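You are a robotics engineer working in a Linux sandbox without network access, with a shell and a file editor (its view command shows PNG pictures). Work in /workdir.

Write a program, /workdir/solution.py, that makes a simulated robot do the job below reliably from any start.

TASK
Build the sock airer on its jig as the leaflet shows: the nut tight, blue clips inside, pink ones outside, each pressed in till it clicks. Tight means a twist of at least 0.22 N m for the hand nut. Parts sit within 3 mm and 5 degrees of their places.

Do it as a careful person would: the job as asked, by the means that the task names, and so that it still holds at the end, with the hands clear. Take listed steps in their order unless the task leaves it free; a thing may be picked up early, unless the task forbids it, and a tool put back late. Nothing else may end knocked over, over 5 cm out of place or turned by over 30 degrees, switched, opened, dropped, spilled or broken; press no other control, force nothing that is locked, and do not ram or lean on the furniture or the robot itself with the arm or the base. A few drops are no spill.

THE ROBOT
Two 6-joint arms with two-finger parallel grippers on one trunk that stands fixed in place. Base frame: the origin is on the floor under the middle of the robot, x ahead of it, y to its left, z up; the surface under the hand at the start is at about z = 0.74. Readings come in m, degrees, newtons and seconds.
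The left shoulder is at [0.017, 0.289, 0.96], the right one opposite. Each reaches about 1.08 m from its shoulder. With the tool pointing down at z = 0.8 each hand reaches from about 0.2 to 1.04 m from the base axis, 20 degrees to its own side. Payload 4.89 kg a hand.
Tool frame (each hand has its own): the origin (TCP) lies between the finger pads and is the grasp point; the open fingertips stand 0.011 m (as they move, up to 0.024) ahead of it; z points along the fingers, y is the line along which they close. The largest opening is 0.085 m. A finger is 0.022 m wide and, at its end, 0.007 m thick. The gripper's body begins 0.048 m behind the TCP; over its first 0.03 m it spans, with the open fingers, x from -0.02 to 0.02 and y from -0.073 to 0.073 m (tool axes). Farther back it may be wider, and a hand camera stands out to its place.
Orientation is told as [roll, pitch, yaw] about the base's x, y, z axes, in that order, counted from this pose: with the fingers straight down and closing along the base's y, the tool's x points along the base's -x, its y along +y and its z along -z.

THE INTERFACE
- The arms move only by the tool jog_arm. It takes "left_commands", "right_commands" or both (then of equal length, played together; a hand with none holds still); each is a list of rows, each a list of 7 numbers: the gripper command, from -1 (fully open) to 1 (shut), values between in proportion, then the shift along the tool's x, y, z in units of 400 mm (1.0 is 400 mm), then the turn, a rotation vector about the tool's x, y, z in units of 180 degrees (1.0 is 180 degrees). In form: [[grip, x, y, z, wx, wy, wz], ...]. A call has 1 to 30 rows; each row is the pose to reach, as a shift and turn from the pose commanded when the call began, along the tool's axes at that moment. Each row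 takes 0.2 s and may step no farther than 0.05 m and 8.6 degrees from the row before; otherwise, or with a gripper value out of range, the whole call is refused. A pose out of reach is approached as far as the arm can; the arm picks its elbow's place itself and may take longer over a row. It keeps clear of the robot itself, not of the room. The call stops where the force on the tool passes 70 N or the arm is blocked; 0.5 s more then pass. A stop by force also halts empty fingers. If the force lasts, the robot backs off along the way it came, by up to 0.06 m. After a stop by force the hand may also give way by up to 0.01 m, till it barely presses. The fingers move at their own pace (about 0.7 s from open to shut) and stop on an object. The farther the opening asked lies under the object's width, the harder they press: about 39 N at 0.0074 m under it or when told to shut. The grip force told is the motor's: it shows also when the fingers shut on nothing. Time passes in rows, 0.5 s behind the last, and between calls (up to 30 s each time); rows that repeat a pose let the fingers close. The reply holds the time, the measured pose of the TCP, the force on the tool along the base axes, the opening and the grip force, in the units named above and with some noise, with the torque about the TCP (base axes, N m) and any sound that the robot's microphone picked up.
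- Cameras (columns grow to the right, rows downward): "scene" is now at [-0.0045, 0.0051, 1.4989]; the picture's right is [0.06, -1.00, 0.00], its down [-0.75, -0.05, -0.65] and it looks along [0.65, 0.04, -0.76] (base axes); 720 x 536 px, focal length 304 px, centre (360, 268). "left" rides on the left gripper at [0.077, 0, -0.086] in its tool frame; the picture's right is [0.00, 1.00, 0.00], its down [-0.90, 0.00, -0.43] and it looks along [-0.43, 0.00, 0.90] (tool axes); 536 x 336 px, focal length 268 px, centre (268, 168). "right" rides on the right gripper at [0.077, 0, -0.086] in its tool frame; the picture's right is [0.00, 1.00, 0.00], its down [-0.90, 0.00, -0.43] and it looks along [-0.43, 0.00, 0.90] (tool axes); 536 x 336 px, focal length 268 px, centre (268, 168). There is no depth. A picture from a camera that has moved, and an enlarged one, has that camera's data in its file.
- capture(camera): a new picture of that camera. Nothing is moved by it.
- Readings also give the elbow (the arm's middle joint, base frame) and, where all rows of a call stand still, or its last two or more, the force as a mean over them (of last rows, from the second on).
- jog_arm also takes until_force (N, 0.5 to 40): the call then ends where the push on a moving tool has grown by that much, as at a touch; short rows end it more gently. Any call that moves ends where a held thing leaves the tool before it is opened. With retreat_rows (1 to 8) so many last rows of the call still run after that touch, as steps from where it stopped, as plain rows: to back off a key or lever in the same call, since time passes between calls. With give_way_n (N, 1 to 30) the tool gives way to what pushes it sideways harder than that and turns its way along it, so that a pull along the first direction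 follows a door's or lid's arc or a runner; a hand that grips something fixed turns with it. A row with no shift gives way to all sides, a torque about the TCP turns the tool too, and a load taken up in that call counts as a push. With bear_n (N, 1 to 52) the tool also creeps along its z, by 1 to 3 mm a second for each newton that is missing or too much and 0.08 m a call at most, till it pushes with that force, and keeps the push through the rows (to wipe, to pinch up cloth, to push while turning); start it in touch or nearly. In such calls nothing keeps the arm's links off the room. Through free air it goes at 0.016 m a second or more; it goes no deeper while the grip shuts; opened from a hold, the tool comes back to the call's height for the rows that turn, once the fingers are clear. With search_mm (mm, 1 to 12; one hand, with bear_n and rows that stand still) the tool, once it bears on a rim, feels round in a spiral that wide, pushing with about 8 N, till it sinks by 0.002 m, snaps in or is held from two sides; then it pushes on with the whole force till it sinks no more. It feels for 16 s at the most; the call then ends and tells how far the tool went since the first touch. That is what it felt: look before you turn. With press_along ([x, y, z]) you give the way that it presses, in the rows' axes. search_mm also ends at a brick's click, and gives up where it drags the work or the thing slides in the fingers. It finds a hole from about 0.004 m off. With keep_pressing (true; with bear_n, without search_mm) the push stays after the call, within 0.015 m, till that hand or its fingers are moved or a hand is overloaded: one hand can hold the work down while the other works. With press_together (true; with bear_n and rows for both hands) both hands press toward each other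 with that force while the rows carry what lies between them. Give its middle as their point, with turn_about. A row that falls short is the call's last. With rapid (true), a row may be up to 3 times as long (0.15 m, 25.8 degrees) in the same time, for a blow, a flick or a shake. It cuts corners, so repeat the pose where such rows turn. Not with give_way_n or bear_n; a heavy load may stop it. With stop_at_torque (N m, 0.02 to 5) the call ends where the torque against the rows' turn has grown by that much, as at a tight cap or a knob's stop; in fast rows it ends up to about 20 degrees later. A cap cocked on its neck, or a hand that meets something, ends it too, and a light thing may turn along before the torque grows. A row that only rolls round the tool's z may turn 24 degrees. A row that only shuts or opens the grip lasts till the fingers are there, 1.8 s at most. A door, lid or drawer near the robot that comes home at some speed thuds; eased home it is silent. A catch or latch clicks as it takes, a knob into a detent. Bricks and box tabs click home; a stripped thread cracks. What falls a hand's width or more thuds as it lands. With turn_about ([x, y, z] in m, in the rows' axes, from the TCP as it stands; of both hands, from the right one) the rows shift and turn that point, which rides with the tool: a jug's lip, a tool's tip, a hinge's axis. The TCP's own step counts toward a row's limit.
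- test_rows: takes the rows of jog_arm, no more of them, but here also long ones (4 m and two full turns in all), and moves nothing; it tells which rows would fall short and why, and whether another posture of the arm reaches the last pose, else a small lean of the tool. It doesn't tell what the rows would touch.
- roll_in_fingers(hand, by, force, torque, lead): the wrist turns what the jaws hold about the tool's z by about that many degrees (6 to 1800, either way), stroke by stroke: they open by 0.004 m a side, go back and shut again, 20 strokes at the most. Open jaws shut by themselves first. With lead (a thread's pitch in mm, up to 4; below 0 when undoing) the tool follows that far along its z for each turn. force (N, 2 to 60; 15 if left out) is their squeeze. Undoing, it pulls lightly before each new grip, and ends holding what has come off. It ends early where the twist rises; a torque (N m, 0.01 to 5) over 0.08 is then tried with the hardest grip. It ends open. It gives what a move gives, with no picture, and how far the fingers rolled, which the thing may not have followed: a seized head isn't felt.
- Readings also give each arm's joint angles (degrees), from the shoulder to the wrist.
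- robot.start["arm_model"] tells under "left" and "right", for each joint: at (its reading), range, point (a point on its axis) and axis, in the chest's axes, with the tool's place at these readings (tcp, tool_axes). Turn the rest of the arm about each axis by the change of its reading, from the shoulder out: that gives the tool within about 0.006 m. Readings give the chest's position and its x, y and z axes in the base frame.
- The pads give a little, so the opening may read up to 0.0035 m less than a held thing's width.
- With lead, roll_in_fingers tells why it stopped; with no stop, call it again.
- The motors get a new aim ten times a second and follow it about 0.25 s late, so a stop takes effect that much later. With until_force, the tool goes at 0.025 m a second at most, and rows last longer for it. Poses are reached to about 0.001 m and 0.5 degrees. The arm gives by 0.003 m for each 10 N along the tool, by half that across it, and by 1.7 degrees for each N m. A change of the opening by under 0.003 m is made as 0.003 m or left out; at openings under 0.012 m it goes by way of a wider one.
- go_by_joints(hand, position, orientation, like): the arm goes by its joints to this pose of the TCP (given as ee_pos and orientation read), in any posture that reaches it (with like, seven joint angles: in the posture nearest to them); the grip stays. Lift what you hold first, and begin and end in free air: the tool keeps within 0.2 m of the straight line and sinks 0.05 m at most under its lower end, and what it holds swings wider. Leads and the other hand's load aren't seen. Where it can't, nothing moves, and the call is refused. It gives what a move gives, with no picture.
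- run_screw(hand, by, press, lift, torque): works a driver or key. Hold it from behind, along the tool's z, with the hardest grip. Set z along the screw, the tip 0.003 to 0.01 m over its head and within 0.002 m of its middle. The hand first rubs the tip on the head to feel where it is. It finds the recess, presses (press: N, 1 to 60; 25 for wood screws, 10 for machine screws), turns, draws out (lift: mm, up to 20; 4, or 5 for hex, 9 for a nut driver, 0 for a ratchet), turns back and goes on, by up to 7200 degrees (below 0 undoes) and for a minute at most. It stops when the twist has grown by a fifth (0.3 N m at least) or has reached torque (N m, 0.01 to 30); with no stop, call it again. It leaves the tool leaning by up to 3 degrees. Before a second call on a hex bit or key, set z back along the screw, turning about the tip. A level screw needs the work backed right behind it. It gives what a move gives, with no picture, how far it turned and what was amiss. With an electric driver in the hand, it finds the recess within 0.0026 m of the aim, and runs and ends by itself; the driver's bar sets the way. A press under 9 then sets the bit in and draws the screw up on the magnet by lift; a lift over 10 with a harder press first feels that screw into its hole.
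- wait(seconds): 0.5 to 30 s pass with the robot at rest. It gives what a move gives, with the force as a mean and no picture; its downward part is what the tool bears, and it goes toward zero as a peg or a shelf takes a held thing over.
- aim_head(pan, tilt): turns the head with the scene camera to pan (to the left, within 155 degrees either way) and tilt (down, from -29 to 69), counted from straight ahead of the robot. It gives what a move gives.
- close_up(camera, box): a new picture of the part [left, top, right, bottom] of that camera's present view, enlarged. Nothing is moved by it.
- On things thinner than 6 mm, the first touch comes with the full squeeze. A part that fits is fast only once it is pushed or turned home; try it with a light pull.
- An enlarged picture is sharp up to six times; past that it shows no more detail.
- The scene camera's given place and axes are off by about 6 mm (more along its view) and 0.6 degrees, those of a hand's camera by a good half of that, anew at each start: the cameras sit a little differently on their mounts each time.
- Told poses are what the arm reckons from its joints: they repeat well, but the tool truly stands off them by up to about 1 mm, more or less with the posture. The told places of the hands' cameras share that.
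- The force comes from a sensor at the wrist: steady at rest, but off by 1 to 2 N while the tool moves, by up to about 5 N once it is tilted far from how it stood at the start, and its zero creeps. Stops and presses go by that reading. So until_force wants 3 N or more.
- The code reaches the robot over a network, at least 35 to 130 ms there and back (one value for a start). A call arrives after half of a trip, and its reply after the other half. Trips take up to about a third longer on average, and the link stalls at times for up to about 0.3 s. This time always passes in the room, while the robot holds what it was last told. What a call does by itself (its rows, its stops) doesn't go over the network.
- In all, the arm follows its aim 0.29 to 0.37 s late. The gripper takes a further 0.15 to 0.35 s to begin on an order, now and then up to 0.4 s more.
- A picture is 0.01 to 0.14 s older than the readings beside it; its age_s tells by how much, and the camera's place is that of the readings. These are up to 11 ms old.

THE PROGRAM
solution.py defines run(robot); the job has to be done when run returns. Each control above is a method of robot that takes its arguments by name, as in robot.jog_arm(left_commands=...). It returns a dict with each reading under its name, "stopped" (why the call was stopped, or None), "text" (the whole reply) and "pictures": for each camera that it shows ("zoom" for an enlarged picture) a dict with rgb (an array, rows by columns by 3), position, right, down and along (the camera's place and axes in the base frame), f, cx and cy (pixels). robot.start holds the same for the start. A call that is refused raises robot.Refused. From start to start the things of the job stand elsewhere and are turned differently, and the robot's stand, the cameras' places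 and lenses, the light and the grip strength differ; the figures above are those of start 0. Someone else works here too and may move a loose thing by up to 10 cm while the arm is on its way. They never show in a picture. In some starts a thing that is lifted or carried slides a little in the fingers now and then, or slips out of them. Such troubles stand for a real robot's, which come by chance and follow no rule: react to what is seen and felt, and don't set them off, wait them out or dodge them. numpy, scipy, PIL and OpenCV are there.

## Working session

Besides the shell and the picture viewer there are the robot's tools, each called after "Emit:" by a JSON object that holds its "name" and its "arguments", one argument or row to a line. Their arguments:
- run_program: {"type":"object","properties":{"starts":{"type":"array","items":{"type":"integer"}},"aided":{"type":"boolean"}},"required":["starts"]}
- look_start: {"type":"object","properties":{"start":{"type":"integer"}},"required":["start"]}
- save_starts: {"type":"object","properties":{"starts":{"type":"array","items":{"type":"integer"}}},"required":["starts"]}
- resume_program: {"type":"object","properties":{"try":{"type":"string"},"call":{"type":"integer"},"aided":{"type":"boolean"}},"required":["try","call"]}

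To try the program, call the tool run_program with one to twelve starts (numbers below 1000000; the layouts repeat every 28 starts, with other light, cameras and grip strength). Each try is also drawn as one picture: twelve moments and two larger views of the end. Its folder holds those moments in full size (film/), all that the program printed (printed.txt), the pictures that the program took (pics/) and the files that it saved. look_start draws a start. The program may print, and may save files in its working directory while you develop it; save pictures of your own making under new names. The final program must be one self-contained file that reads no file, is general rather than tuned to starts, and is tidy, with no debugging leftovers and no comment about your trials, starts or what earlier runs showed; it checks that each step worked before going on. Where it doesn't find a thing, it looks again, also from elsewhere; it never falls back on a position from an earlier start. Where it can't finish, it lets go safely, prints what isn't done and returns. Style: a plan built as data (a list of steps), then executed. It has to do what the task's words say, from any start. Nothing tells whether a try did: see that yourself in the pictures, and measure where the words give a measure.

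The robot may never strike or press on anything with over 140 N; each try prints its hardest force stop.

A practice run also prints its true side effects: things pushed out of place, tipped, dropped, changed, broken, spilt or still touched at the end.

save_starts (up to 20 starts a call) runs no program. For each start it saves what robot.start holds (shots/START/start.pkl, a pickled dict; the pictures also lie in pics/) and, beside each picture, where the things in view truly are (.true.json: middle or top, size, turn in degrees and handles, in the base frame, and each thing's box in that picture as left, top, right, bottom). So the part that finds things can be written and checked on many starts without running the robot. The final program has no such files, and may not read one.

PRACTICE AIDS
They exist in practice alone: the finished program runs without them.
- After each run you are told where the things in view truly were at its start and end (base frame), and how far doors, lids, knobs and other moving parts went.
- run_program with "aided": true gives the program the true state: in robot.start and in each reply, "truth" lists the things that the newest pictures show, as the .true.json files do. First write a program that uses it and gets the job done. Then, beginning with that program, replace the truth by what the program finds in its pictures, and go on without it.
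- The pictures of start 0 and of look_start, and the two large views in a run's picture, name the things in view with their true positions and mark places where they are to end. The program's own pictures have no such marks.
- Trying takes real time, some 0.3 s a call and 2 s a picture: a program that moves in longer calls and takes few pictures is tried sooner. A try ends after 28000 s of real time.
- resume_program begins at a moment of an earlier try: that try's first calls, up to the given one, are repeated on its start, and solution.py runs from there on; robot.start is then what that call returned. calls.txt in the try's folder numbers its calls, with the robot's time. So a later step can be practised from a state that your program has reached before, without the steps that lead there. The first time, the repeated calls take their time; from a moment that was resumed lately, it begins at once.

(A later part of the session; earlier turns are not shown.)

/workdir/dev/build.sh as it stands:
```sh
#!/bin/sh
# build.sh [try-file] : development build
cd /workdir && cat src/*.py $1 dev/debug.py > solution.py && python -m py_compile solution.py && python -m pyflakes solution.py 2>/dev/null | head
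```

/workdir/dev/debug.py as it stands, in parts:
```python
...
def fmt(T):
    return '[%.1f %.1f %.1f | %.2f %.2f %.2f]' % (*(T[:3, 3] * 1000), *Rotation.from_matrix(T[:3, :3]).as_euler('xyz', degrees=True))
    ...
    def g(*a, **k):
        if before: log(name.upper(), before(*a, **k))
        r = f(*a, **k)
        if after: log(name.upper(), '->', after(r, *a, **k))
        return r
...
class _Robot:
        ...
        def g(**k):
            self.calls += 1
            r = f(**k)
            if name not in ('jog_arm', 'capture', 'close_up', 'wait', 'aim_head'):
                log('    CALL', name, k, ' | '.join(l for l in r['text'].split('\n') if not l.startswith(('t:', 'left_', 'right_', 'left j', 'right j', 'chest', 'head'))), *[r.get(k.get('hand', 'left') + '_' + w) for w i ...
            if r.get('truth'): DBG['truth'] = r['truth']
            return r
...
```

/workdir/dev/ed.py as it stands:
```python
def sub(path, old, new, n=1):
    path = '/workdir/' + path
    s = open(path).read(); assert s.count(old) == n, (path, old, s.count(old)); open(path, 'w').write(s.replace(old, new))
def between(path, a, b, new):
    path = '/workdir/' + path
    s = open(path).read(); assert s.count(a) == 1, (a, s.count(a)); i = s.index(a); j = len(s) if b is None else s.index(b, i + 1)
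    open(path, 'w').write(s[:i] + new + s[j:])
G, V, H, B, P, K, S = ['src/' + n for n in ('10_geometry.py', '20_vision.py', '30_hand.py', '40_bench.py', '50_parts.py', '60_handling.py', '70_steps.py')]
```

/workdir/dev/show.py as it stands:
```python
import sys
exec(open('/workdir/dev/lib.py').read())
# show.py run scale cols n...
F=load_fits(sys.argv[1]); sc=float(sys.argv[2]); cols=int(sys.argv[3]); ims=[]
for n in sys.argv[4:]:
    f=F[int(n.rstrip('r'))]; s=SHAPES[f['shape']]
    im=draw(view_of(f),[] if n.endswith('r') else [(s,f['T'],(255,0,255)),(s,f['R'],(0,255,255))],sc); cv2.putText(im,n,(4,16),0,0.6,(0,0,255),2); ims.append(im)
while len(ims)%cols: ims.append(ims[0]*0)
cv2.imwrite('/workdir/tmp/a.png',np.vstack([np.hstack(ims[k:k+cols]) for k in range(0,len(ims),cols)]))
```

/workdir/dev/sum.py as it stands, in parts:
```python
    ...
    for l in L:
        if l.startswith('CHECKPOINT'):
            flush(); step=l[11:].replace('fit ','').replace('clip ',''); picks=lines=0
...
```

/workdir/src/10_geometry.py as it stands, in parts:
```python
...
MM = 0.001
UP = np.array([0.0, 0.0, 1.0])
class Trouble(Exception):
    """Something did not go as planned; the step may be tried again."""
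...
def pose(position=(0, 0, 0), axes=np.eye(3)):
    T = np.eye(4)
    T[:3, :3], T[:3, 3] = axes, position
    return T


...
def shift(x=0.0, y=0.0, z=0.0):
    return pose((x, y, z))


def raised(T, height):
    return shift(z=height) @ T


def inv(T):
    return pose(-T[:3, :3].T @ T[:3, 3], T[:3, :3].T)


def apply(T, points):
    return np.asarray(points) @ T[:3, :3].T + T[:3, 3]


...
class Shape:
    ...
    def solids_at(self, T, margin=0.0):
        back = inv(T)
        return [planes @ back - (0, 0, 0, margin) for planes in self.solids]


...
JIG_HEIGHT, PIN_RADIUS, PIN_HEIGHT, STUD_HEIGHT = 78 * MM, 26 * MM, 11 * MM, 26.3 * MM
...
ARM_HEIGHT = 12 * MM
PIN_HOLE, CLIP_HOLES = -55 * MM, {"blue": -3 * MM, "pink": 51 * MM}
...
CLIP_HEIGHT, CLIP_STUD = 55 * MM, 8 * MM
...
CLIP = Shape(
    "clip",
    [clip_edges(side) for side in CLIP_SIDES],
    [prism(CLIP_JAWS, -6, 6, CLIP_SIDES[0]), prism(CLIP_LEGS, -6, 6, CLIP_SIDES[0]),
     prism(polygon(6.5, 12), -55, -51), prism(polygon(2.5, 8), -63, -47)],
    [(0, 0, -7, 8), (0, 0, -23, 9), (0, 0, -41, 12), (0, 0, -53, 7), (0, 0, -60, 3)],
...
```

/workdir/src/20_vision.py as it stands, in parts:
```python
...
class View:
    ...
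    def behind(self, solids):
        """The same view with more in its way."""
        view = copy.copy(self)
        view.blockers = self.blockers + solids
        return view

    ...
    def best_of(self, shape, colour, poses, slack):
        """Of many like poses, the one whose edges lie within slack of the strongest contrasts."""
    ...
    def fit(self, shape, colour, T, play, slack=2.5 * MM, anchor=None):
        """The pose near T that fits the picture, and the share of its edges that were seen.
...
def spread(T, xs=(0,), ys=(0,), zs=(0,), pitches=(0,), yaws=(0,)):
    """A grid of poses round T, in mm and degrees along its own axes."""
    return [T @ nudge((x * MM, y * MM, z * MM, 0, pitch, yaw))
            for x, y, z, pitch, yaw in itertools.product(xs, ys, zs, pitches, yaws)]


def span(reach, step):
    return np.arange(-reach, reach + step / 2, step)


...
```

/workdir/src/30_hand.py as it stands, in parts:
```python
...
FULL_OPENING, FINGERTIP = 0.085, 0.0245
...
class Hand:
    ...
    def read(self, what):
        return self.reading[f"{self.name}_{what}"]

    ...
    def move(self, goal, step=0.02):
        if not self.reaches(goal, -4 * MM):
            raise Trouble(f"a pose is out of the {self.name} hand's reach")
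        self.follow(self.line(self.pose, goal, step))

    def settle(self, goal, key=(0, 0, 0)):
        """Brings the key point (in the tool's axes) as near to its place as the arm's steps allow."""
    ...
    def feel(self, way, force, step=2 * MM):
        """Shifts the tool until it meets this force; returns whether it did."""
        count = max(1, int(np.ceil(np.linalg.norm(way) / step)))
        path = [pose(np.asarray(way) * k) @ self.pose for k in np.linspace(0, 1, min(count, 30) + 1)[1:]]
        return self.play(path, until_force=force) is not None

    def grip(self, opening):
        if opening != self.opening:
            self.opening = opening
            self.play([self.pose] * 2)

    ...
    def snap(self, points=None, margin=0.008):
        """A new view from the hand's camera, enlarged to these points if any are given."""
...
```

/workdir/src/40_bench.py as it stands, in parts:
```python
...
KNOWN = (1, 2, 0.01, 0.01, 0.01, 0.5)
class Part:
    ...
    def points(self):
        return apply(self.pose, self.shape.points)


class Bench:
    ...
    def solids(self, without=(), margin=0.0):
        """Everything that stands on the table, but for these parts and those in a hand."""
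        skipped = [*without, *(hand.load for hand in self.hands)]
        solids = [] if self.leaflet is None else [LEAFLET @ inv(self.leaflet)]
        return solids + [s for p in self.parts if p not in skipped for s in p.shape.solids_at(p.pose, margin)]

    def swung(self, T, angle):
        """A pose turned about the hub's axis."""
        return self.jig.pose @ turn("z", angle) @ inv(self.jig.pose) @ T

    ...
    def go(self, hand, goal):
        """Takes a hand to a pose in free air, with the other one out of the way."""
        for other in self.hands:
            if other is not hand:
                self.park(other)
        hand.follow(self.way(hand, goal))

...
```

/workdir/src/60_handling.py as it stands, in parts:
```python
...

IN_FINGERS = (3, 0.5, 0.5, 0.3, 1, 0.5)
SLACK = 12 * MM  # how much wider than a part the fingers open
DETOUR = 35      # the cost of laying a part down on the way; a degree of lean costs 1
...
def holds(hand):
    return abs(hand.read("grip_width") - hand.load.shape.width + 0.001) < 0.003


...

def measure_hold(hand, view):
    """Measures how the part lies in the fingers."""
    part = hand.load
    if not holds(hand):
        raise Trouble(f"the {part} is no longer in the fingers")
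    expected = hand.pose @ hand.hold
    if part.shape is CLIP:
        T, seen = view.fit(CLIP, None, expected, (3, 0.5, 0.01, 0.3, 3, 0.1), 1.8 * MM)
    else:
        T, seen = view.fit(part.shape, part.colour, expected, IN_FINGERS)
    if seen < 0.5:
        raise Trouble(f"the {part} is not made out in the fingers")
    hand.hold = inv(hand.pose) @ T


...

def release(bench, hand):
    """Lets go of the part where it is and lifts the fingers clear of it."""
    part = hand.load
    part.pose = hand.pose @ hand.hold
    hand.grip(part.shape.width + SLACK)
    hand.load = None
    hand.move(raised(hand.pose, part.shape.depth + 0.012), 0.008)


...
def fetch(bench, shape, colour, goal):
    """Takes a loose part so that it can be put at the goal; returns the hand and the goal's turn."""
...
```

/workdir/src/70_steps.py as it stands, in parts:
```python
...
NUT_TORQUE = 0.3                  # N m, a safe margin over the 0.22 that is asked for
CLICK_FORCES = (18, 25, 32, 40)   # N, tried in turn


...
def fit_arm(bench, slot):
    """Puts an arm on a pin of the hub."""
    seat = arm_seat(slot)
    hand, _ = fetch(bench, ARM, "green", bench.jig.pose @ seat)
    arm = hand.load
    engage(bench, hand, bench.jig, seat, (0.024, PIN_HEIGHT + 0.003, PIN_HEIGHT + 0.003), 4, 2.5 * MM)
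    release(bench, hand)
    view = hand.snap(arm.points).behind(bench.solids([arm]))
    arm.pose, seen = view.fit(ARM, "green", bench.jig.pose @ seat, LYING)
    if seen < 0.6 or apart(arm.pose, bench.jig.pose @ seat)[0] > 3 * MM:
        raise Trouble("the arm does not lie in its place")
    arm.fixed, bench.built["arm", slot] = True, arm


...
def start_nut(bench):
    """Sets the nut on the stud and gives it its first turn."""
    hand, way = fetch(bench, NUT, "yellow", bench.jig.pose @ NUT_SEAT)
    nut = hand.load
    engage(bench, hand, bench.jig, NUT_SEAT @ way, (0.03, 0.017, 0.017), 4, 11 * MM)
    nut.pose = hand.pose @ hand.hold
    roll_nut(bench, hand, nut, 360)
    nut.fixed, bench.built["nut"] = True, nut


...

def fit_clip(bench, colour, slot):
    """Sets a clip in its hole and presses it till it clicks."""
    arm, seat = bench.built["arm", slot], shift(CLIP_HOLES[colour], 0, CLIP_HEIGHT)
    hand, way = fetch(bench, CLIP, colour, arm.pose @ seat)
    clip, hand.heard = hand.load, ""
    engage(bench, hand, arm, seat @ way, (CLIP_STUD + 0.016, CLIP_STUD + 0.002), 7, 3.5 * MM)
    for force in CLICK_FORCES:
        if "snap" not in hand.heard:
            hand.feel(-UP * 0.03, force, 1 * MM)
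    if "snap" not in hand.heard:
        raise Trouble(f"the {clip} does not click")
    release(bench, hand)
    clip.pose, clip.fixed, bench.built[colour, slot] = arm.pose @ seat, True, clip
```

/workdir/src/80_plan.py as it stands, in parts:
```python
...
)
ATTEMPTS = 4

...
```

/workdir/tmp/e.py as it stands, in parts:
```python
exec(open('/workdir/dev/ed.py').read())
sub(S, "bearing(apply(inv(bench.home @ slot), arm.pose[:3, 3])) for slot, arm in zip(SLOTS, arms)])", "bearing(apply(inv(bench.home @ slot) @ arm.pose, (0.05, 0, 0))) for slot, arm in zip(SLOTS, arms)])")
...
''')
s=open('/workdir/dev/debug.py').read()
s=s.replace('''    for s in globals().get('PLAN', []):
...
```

```bash
cd /workdir && tail -12 runs/021_start7/log.txt | cut -c1-160; sed -n '/CHECKPOINT 285/,/CHECKPOINT 341/p' runs/021_start1/log.txt | grep -E "PICK|MEAS|fit|until_force': 7" | cut -c1-150 | head -24; sed -n '/CHECKPOINT 307/,/CHECKPOINT 321/p' runs/021_start2/log.txt | cut -c1-220; grep -hE "MEASURE|CHECKP" runs/021_start2/log.txt | cut -c1-90 | paste -s | sed 's/MEASURE_HOLD ->//g; s/key \[[^]]*\]//g; s/CHECKPOINT/\n/g'
```

```text
  File "solution.py", line 1192, in fetch
    if not pick(bench, bench.route[0]):
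           ~~~~^^^^^^^^^^^^^^^^^^^^^^^
  File "solution.py", line 1409, in g
    if after: log(name.upper(), '->', after(r, *a, **k))
                                      ~~~~~^^^^^^^^^^^^
  File "solution.py", line 1417, in <lambda>
    _wrap('pick', after=lambda r, b, g: fmt(g.hand.hold @ DOWNWARD) + ' key %s' % (apply(g.hand.hold, g.part.shape.key) * 1000))
                                            ~~~~~~~~~~~~^~~~~~~~~~
ValueError: matmul: Input operand 0 does not have enough dimensions (has 0, gufunc core with signature (n?,k),(k,m?)->(n?,m?) requires 1)

REAL 77 s, cpu 11 s
CHECKPOINT 285 fit blue clip 5
  fit 149 clip blue [789.6 -254.3 809.0 | -0.00 -0.00 19.88] seen 1.00 of 140 f 1110
  fit 150 clip blue [789.7 -254.3 809.0 | -0.00 -0.01 19.89] seen 1.00 of 140 f 1110
PICK -> [-0.2 0.0 3.0 | 0.00 0.00 0.00] key [-0.2  0.  66. ]
  fit 151 clip None [655.7 10.5 907.8 | 0.53 -1.19 30.70] seen 0.71 of 140 f 680
MEASURE_HOLD -> [1.3 -0.1 3.0 | -0.33 -1.09 0.00] key [ 0.08  0.24 65.99]
  fit 152 arm green [655.1 9.3 829.0 | 0.00 0.00 -148.73] seen 1.00 of 32 f 680
    t785.7 r 18 {'until_force': 7} [0.6587, 0.0121, 0.8908] [-0.6, 1.5, 31.2] F [-0.3, 0.1, 1.3] w 0.012 31.0 stopped in row 15 (right hand): touch
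  fit 153 clip None [657.9 11.4 907.6 | -0.29 0.54 31.22] seen 0.71 of 140 f 698
MEASURE_HOLD -> [1.2 -0.1 3.0 | -0.31 -1.06 -0.01] key [ 0.07  0.19 65.99]
  fit 154 arm green [655.2 9.0 829.0 | 0.00 0.00 -148.69] seen 1.00 of 32 f 698
    t794.2 r 18 {'until_force': 7} [0.6588, 0.0116, 0.8908] [-0.5, 0.9, 31.2] F [-0.7, -0.1, 1.1] w 0.012 30.8 stopped in row 15 (right hand): touch
  fit 155 clip None [658.4 10.7 907.6 | -0.21 -0.31 31.22] seen 0.73 of 140 f 687
MEASURE_HOLD -> [1.3 -0.1 3.0 | -0.29 -1.21 -0.01] key [-0.01  0.17 65.99]
  fit 156 arm green [655.4 8.9 829.0 | 0.00 0.00 -148.77] seen 1.00 of 36 f 687
    t802.7 r 18 {'until_force': 7} [0.6596, 0.0117, 0.8909] [-0.6, 1.0, 31.1] F [-0.7, -0.1, 1.3] w 0.012 30.3 stopped in row 15 (right hand): touch
  fit 157 clip None [657.6 10.9 908.1 | 0.42 0.36 31.11] seen 0.69 of 140 f 699
MEASURE_HOLD -> [1.3 -0.2 3.0 | -0.72 -1.04 -0.01] key [ 0.13  0.61 65.99]
  fit 158 arm green [656.3 8.9 829.0 | 0.00 0.00 -148.47] seen 1.00 of 30 f 699
    t811.1 r 18 {'until_force': 7} [0.6596, 0.0117, 0.8906] [-1.0, 1.2, 31.6] F [-0.3, -0.1, 1.3] w 0.012 31.0 stopped in row 14 (right hand): touch
  fit 159 clip None [658.7 9.7 907.8 | -0.19 -0.10 31.63] seen 0.74 of 140 f 696
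MEASURE_HOLD -> [1.2 -0.2 3.0 | -0.41 -1.00 -0.02] key [ 0.14  0.25 65.99]
  fit 160 arm green [656.4 8.6 829.0 | 0.00 0.00 -148.23] seen 1.00 of 36 f 696
    t818.6 r 18 {'until_force': 7} [0.6596, 0.0115, 0.8908] [-0.6, 1.0, 31.6] F [-1.0, -0.4, 1.3] w 0.012 31.0 stopped in row 15 (right hand): touch
CHECKPOINT 307 fit pink clip 1
CHOOSE_ROUTE -> cost 46 left pink clip at [866.6 -120.9 809.5 | -0.00 -0.00 16.75] tool [857.7 -123.6 815.2 | 0.00 30.00 -163.25] hold [5.2 0.0 9.6 | 0.00 30.00 180.00] rolls -136 -137 spare 0.018 0.099
    t778.9 l 2  [0.3622, 0.6008, 1.0767] [0.0, -0.4, -0.2] F [0.0, 0.6, 0.7] w 0.0244 0.1 
    t783.9 r 21  [0.3583, -0.598, 1.0808] [-0.1, 0.0, -0.1] F [0.9, 0.1, 0.5] w 0.0235 0.0 
    t792.5 l 34  [0.8584, -0.1244, 0.8495] [0.3, 29.9, -163.0] F [0.3, 0.2, 1.6] w 0.0244 0.0 
  fit 139 clip pink [866.3 -121.5 809.5 | -0.00 0.00 16.13] seen 0.82 of 158 f 1607
  fit 140 clip pink [866.3 -121.5 809.5 | -0.00 0.00 16.16] seen 0.83 of 158 f 1607
    settle x1 [0.8574, -0.1245, 0.8505] [-0.2, 30.0, -163.7] key err [-0.08 -0.27  0.29] ang 0.30
    t797.0 l 12 {'until_force': 5} [0.8575, -0.1242, 0.8157] [-0.2, 30.0, -163.7] F [0.4, 0.3, 0.7] w 0.0244 0.1 
    t798.5 l 2  [0.8575, -0.1242, 0.8156] [-0.2, 30.0, -163.7] F [0.2, 0.4, 0.8] w 0.012 37.9 
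    t800.0 l 3 {'until_force': 15} [0.8576, -0.1242, 0.8297] [-0.2, 30.0, -163.7] F [0.7, 0.5, -0.5] w 0.012 38.2 
PICK -> [4.9 0.0 10.0 | 0.00 30.00 180.00] key [-26.62   0.    64.54]
    t804.5 l 18  [0.8835, 0.1098, 0.9149] [-0.2, 30.1, -151.3] F [0.8, 0.0, 0.7] w 0.012 37.9 
  fit 141 clip None [891.6 114.4 908.7 | 0.09 -0.46 28.79] seen 0.75 of 132 f 1607
MEASURE_HOLD -> [5.0 -0.1 10.0 | 0.09 29.64 -179.99] key [-26.16   0.01  64.8 ]
  fit 142 arm green [846.1 89.6 829.5 | 0.00 -0.00 29.43] seen 0.00 of 2 f 1607
TROUBLE the green arm is not made out under the pink clip
   TRUTH sock clip [0.892, 0.114, 0.878] 28.0 tilt 0 [0.846, 0.909]
    t808.6 l 10 {'until_force': 15} [0.8835, 0.1097, 0.9551] [-0.2, 30.1, -151.3] F [0.0, 0.4, -0.4] w 0.012 37.9 
CHECKPOINT 321 fit pink clip 1

 0 find the jig	
 4 calibrate the left camera	
 23 calibrate the right camera	
 43 find the parts	
 53 fit arm 1	 [-7.8 -0.2 14.0 | 0.00 -0.61 -0.13] 	 [-7.8 -0.2 14.0 | -0.01 -0.62 -0.12] 	
 71 fit arm 2	 [-21.3 -0.1 15.2 | -0.00 -0.38 -0.14] 	 [-21.3 -0.1 15.1 | -0.00 -0.39 -0.14] 	
 85 fit arm 3	
 96 fit arm 3	 [-7.5 -0.2 14.8 | 0.00 -0.31 -0.20] 	 [-7.6 -0.2 15.0 | -0.00 -0.45 -0.23] 	
 115 fit arm 4	 [-21.9 -0.2 14.6 | -0.00 -0.54 -0.17] 	 [-21.8 -0.2 14.5 | -0.00 -0.73 -0.17] 	
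 132 fit arm 5	 [-7.6 -0.2 14.2 | 0.00 -0.33 0.05] 	 [-7.6 -0.2 14.1 | 0.01 -0.24 0.01] 	
 148 fit arm 6	 [-22.4 -0.2 14.4 | 0.01 -0.64 -0.15] 	 [-22.4 -0.2 14.3 | 0.01 -0.69 -0.13] 	
 169 start the nut	 [-0.3 -0.3 6.9 | -0.16 0.29 60.00] 	 [-0.3 -0.3 6.9 | -0.22 0.31 60.00] 	
 195 tighten the nut	
 203 square up the airer	
 215 fit blue clip 1	 [-3.2 0.1 6.6 | -0.24 12.86 0.00] 	
 230 fit blue clip 2	 [-1.8 0.1 5.3 | 0.26 5.89 0.00] 	
 246 fit blue clip 3	 [-0.3 0.1 3.5 | 0.43 0.06 -0.01] 	
 258 fit blue clip 4	 [-1.4 0.1 5.5 | 0.44 6.01 -0.01] 	
 272 fit blue clip 5	 [1.1 -0.2 4.1 | 0.01 -0.60 0.00] 	
 288 fit blue clip 6	 [-3.4 0.1 6.2 | 0.24 13.00 0.00] 	
 307 fit pink clip 1	 [5.0 -0.1 10.0 | 0.09 29.64 -179.99] 	
 321 fit pink clip 1	 [5.0 -0.6 10.0 | 0.75 28.40 -179.94] 	
 326 fit pink clip 1	 [5.0 -0.6 10.0 | 1.21 30.17 -179.87] 	
 331 fit pink clip 1	 [5.0 -0.6 10.0 | 1.30 30.17 -179.87] 
```

```bash
cd /workdir && python - <<'EOF'
exec(open('/workdir/dev/ed.py').read())
sub('dev/debug.py', "after=lambda r, b, g: fmt(g.hand.hold", "after=lambda r, b, g: 'moved' if not r else fmt(g.hand.hold")
EOF
sed -n '/CHECKPOINT 285/,$p' runs/021_start1/log.txt | grep -E "until_force': 7" | cut -c5-120 | sed "s/{'until_force': 7}//" | awk 'NR>5 && NR<20'; grep TRUTH runs/021_start1/log.txt | head -4;  python dev/show.py 021_start1 1.6 2 149 151 152 153r
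```

```text
t826.1 r 18  [0.66, 0.0111, 0.8906] [-0.3, 1.3, 31.6] F [-0.5, 0.5, 1.3] w 0.012 30.9 stopped in r
t832.0 r 18  [0.6612, 0.0119, 0.8974] [-0.6, 0.9, 32.1] F [-0.4, 0.2, 1.0] w 0.012 30.7 stopped in
t837.8 r 18  [0.659, 0.0103, 0.8974] [-0.3, 1.4, 32.1] F [-0.3, -0.1, 0.8] w 0.012 30.4 stopped in
t850.3 r 18  [0.66, 0.0109, 0.8907] [-0.2, 0.7, 31.6] F [-0.8, 0.0, 0.8] w 0.012 31.0 stopped in r
t858.8 r 18  [0.6604, 0.0108, 0.8906] [-0.3, 1.3, 31.6] F [-0.6, -0.1, 1.0] w 0.012 30.9 stopped i
t865.8 r 18  [0.6603, 0.0114, 0.8967] [0.0, 0.9, 31.6] F [-0.3, 0.2, 0.8] w 0.012 31.0 stopped in 
t874.0 r 18  [0.6606, 0.0109, 0.8907] [0.0, 1.3, 31.4] F [-0.5, 0.1, 1.4] w 0.012 31.0 stopped in 
t882.5 r 18  [0.6596, 0.0121, 0.8907] [-0.7, 1.2, 31.4] F [-0.4, -0.3, 1.4] w 0.012 30.3 stopped i
t892.0 r 18  [0.6601, 0.0104, 0.8907] [0.0, 0.8, 31.3] F [-0.5, 0.2, 0.8] w 0.012 31.1 stopped in 
t899.9 r 18  [0.662, 0.0112, 0.8973] [-0.3, 1.1, 32.3] F [0.0, 0.2, 0.5] w 0.012 30.5 stopped in r
t909.1 r 18  [0.6597, 0.0097, 0.8907] [-0.3, 1.0, 32.3] F [-0.1, -0.2, 1.3] w 0.012 31.3 stopped i
t921.9 r 18  [0.6598, 0.0099, 0.8907] [-0.3, 1.0, 32.3] F [-1.1, -0.2, 1.2] w 0.012 30.4 stopped i
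t929.2 r 18  [0.6596, 0.0098, 0.8907] [-0.3, 1.0, 32.3] F [-0.6, -0.5, 1.1] w 0.012 31.2 stopped i
t937.1 r 18  [0.6599, 0.01, 0.8963] [-0.4, 0.8, 32.3] F [-1.0, -0.3, 0.0] w 0.012 30.3 stopped in 
   TRUTH sock clip [0.658, 0.01, 0.875] 32.0 tilt 1 [0.843, 0.907]
   TRUTH sock clip [0.658, 0.009, 0.875] 32.0 tilt 1 [0.843, 0.906]
   TRUTH sock clip [0.659, 0.007, 0.875] 33.0 tilt 1 [0.843, 0.907]
   TRUTH sock clip [0.658, 0.008, 0.874] 33.0 tilt 1 [0.843, 0.906]
```

View /workdir/tmp/a.png

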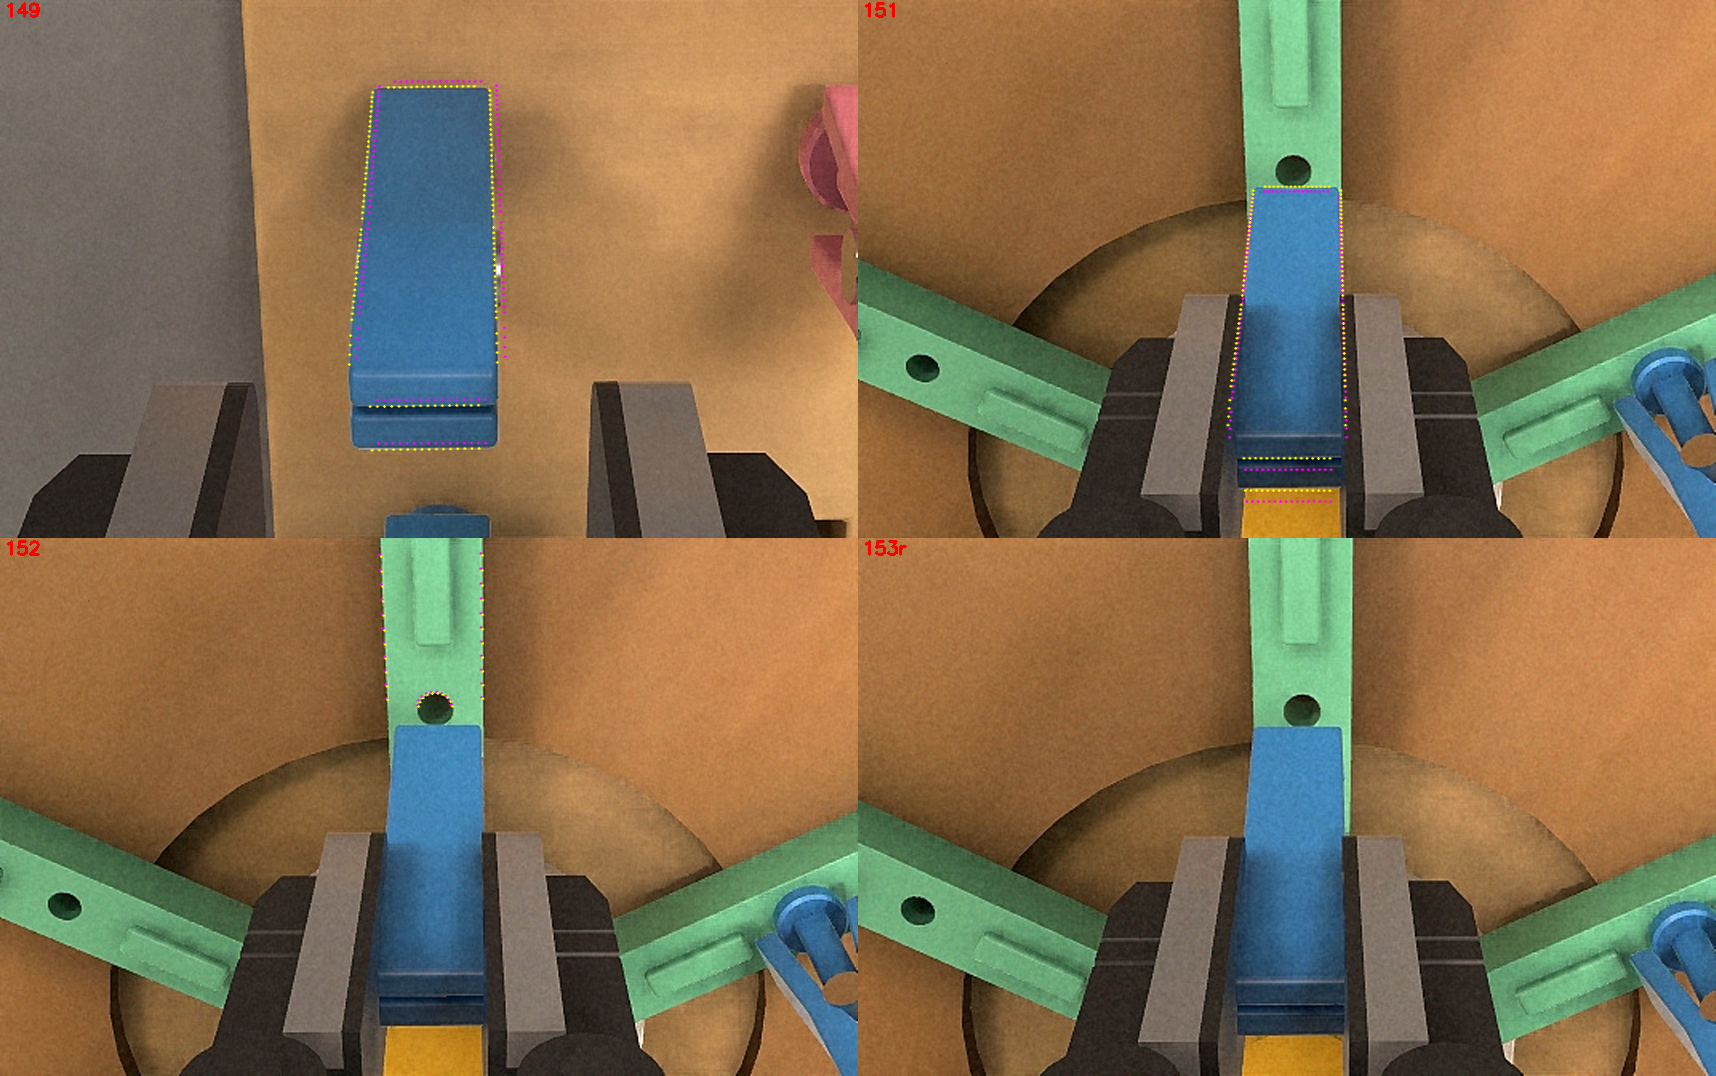

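```bash
cd /workdir && cat > tmp/e.py <<'EOF'
exec(open('/workdir/dev/ed.py').read())
between(K, "def measure_hold(", "def release(", '''def measure_hold(hand, view, sag):
    """Measures how the part lies in the fingers, in which it may have slid down by about sag (mm)."""
    part = hand.load
    if not holds(hand):
        raise Trouble(f"the {part} is no longer in the fingers")
    expected = hand.pose @ hand.hold
    colour, play = (None, (0.5, 0.5, sag, 0.3, 1, 0.1)) if part.shape is CLIP else (part.colour, (3, 0.5, sag, 0.3, 2, 0.5))
    slid = view.best_of(part.shape, colour, spread(expected, span(3, 1), zs=np.arange(-9, 2, 0.5), pitches=span(10, 2)), 0.5 * MM)
    fits = [view.fit(part.shape, colour, guess, play, 1.8 * MM, expected) for guess in (expected, slid)]
    T, seen = fits[1] if fits[1][1] > fits[0][1] + 0.04 else fits[0]
    if seen < 0.5:
        raise Trouble(f"the {part} is not made out in the fingers")
    hand.hold = inv(hand.pose) @ T


def line_up(bench, hand, base, seat, heights, sag):
    """Brings the held part over its seat on the base, looking at both before each step down to these heights."""
    part, seated = hand.load, base.pose @ seat @ inv(hand.hold)
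    bench.go(hand, seated @ shift(z=-heights[0]) if part.shape is CLIP else raised(seated, heights[0]))
    for height in heights[1:]:
        key = apply(base.pose @ seat, part.shape.key)
        near = base.points[np.linalg.norm(base.points - key, axis=1) < (0.07 if base is bench.jig else 0.03)]
        view = hand.snap(np.vstack([near, apply(hand.pose @ hand.hold, part.shape.points)]), 0.005)
        measure_hold(hand, view, sag)
        view = view.behind(bench.solids([base, bench.jig], 1.5 * MM) + part.shape.solids_at(hand.pose @ hand.hold, 1.5 * MM))
        guess = view.best_of(base.shape, base.colour, [bench.swung(base.pose, angle) for angle in span(4, 0.25)], 0.5 * MM)
        T, seen = view.fit(base.shape, base.colour, guess, KNOWN)
        if seen < 0.5:
            raise Trouble(f"the {base} is not made out under the {part}")
        base.pose = T
        hand.settle(raised(base.pose @ seat @ inv(hand.hold), height), apply(hand.hold, part.shape.key))


def engage(bench, hand, base, seat, heights, force, brink, drop):
    """Lowers the held part toward its seat until it is at least drop below the brink.

    A part that stops on the brink is lifted and aimed anew; the touch also tells how low it hangs in the fingers.
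    """
    sag = 3
    for aside in ((0, 0), (0, 0), (1.2, 0), (-1.2, 0), (0, 0.8), (0, -0.8), (2.4, 0), (-2.4, 0), (0, 0)):
        line_up(bench, hand, base, seat @ shift(*np.multiply(aside, MM)), heights, sag)
        touched = hand.feel(-UP * (heights[-1] + 0.008), force, 0.8 * MM)
        high = (hand.pose @ hand.hold)[2, 3] - (base.pose @ seat)[2, 3]
        if touched and holds(hand) and high < brink - drop:
            return
        hand.move(raised(hand.pose, heights[-1] + 0.004 - min(high, brink)), 0.008)
        if high > brink and hand.load.shape is CLIP:
            hand.hold, sag = hand.hold @ shift(z=brink - high), 0.01
    raise Trouble(f"the {hand.load} stops {high / MM:.0f} mm over its seat")


''')
sub(K, "IN_FINGERS = (3, 0.5, 0.5, 0.3, 1, 0.5)\n", "")
sub(S, "(0.024, PIN_HEIGHT + 0.003, PIN_HEIGHT + 0.003), 4, 2.5 * MM)", "(0.028, 0.014, 0.014), 4, PIN_HEIGHT, 7 * MM)")
sub(S, "(0.03, 0.017, 0.017), 4, 11 * MM)", "(0.032, 0.018, 0.018), 4, STUD_HEIGHT - ARM_HEIGHT, 3.5 * MM)")
between(S, "def fit_clip(", None, '''def press_home(bench, clip):
    """Pushes on a clip with the shut fingertips, which can bear harder than a grip."""
    hand, tool = bench.route[0].hand, clip.pose @ inv(bench.route[0].hold)
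    lowest = (-np.clip(0.07 * tool[2, 0], -0.01, 0.01), 0, FINGERTIP)
    over = pose(clip.pose[:3, 3] + UP * 0.006 - apply(tool, lowest)) @ tool
    bench.go(hand, raised(over, 0.006))
    hand.grip(0)
    hand.settle(over, lowest)
    for force in (30, 40):
        if "snap" not in hand.heard:
            hand.feel(-UP * 0.04, force, 2 * MM)
    hand.move(raised(over, 0.01))
    if "snap" not in hand.heard:
        raise Trouble(f"the {clip} does not click")


def fit_clip(bench, colour, slot):
    """Sets a clip in its hole and presses it till it clicks."""
    arm, seat = bench.built["arm", slot], shift(CLIP_HOLES[colour], 0, CLIP_HEIGHT)
    if (colour, slot) not in bench.built:
        hand, way = fetch(bench, CLIP, colour, arm.pose @ seat)
        clip, hand.heard = hand.load, ""
        engage(bench, hand, arm, seat @ way, (0.036, 0.011), 7, CLIP_STUD, 3.5 * MM)
        for force in (19, 26):
            if "snap" not in hand.heard:
                hand.feel(-UP * 0.021, force, 1 * MM)
        release(bench, hand)
        clip.pose, clip.fixed, bench.built[colour, slot] = arm.pose @ seat @ way, True, clip
    if "snap" not in bench.route[0].hand.heard:
        press_home(bench, bench.built[colour, slot])


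''')
sub(S, "CLICK_FORCES = (18, 25, 32, 40)   # N, tried in turn\n", "")
EOF
python tmp/e.py && sed -i 's/^ATTEMPTS = 4/ATTEMPTS = 3/' src/80_plan.py && dev/build.sh
```

```text
(no output)
```

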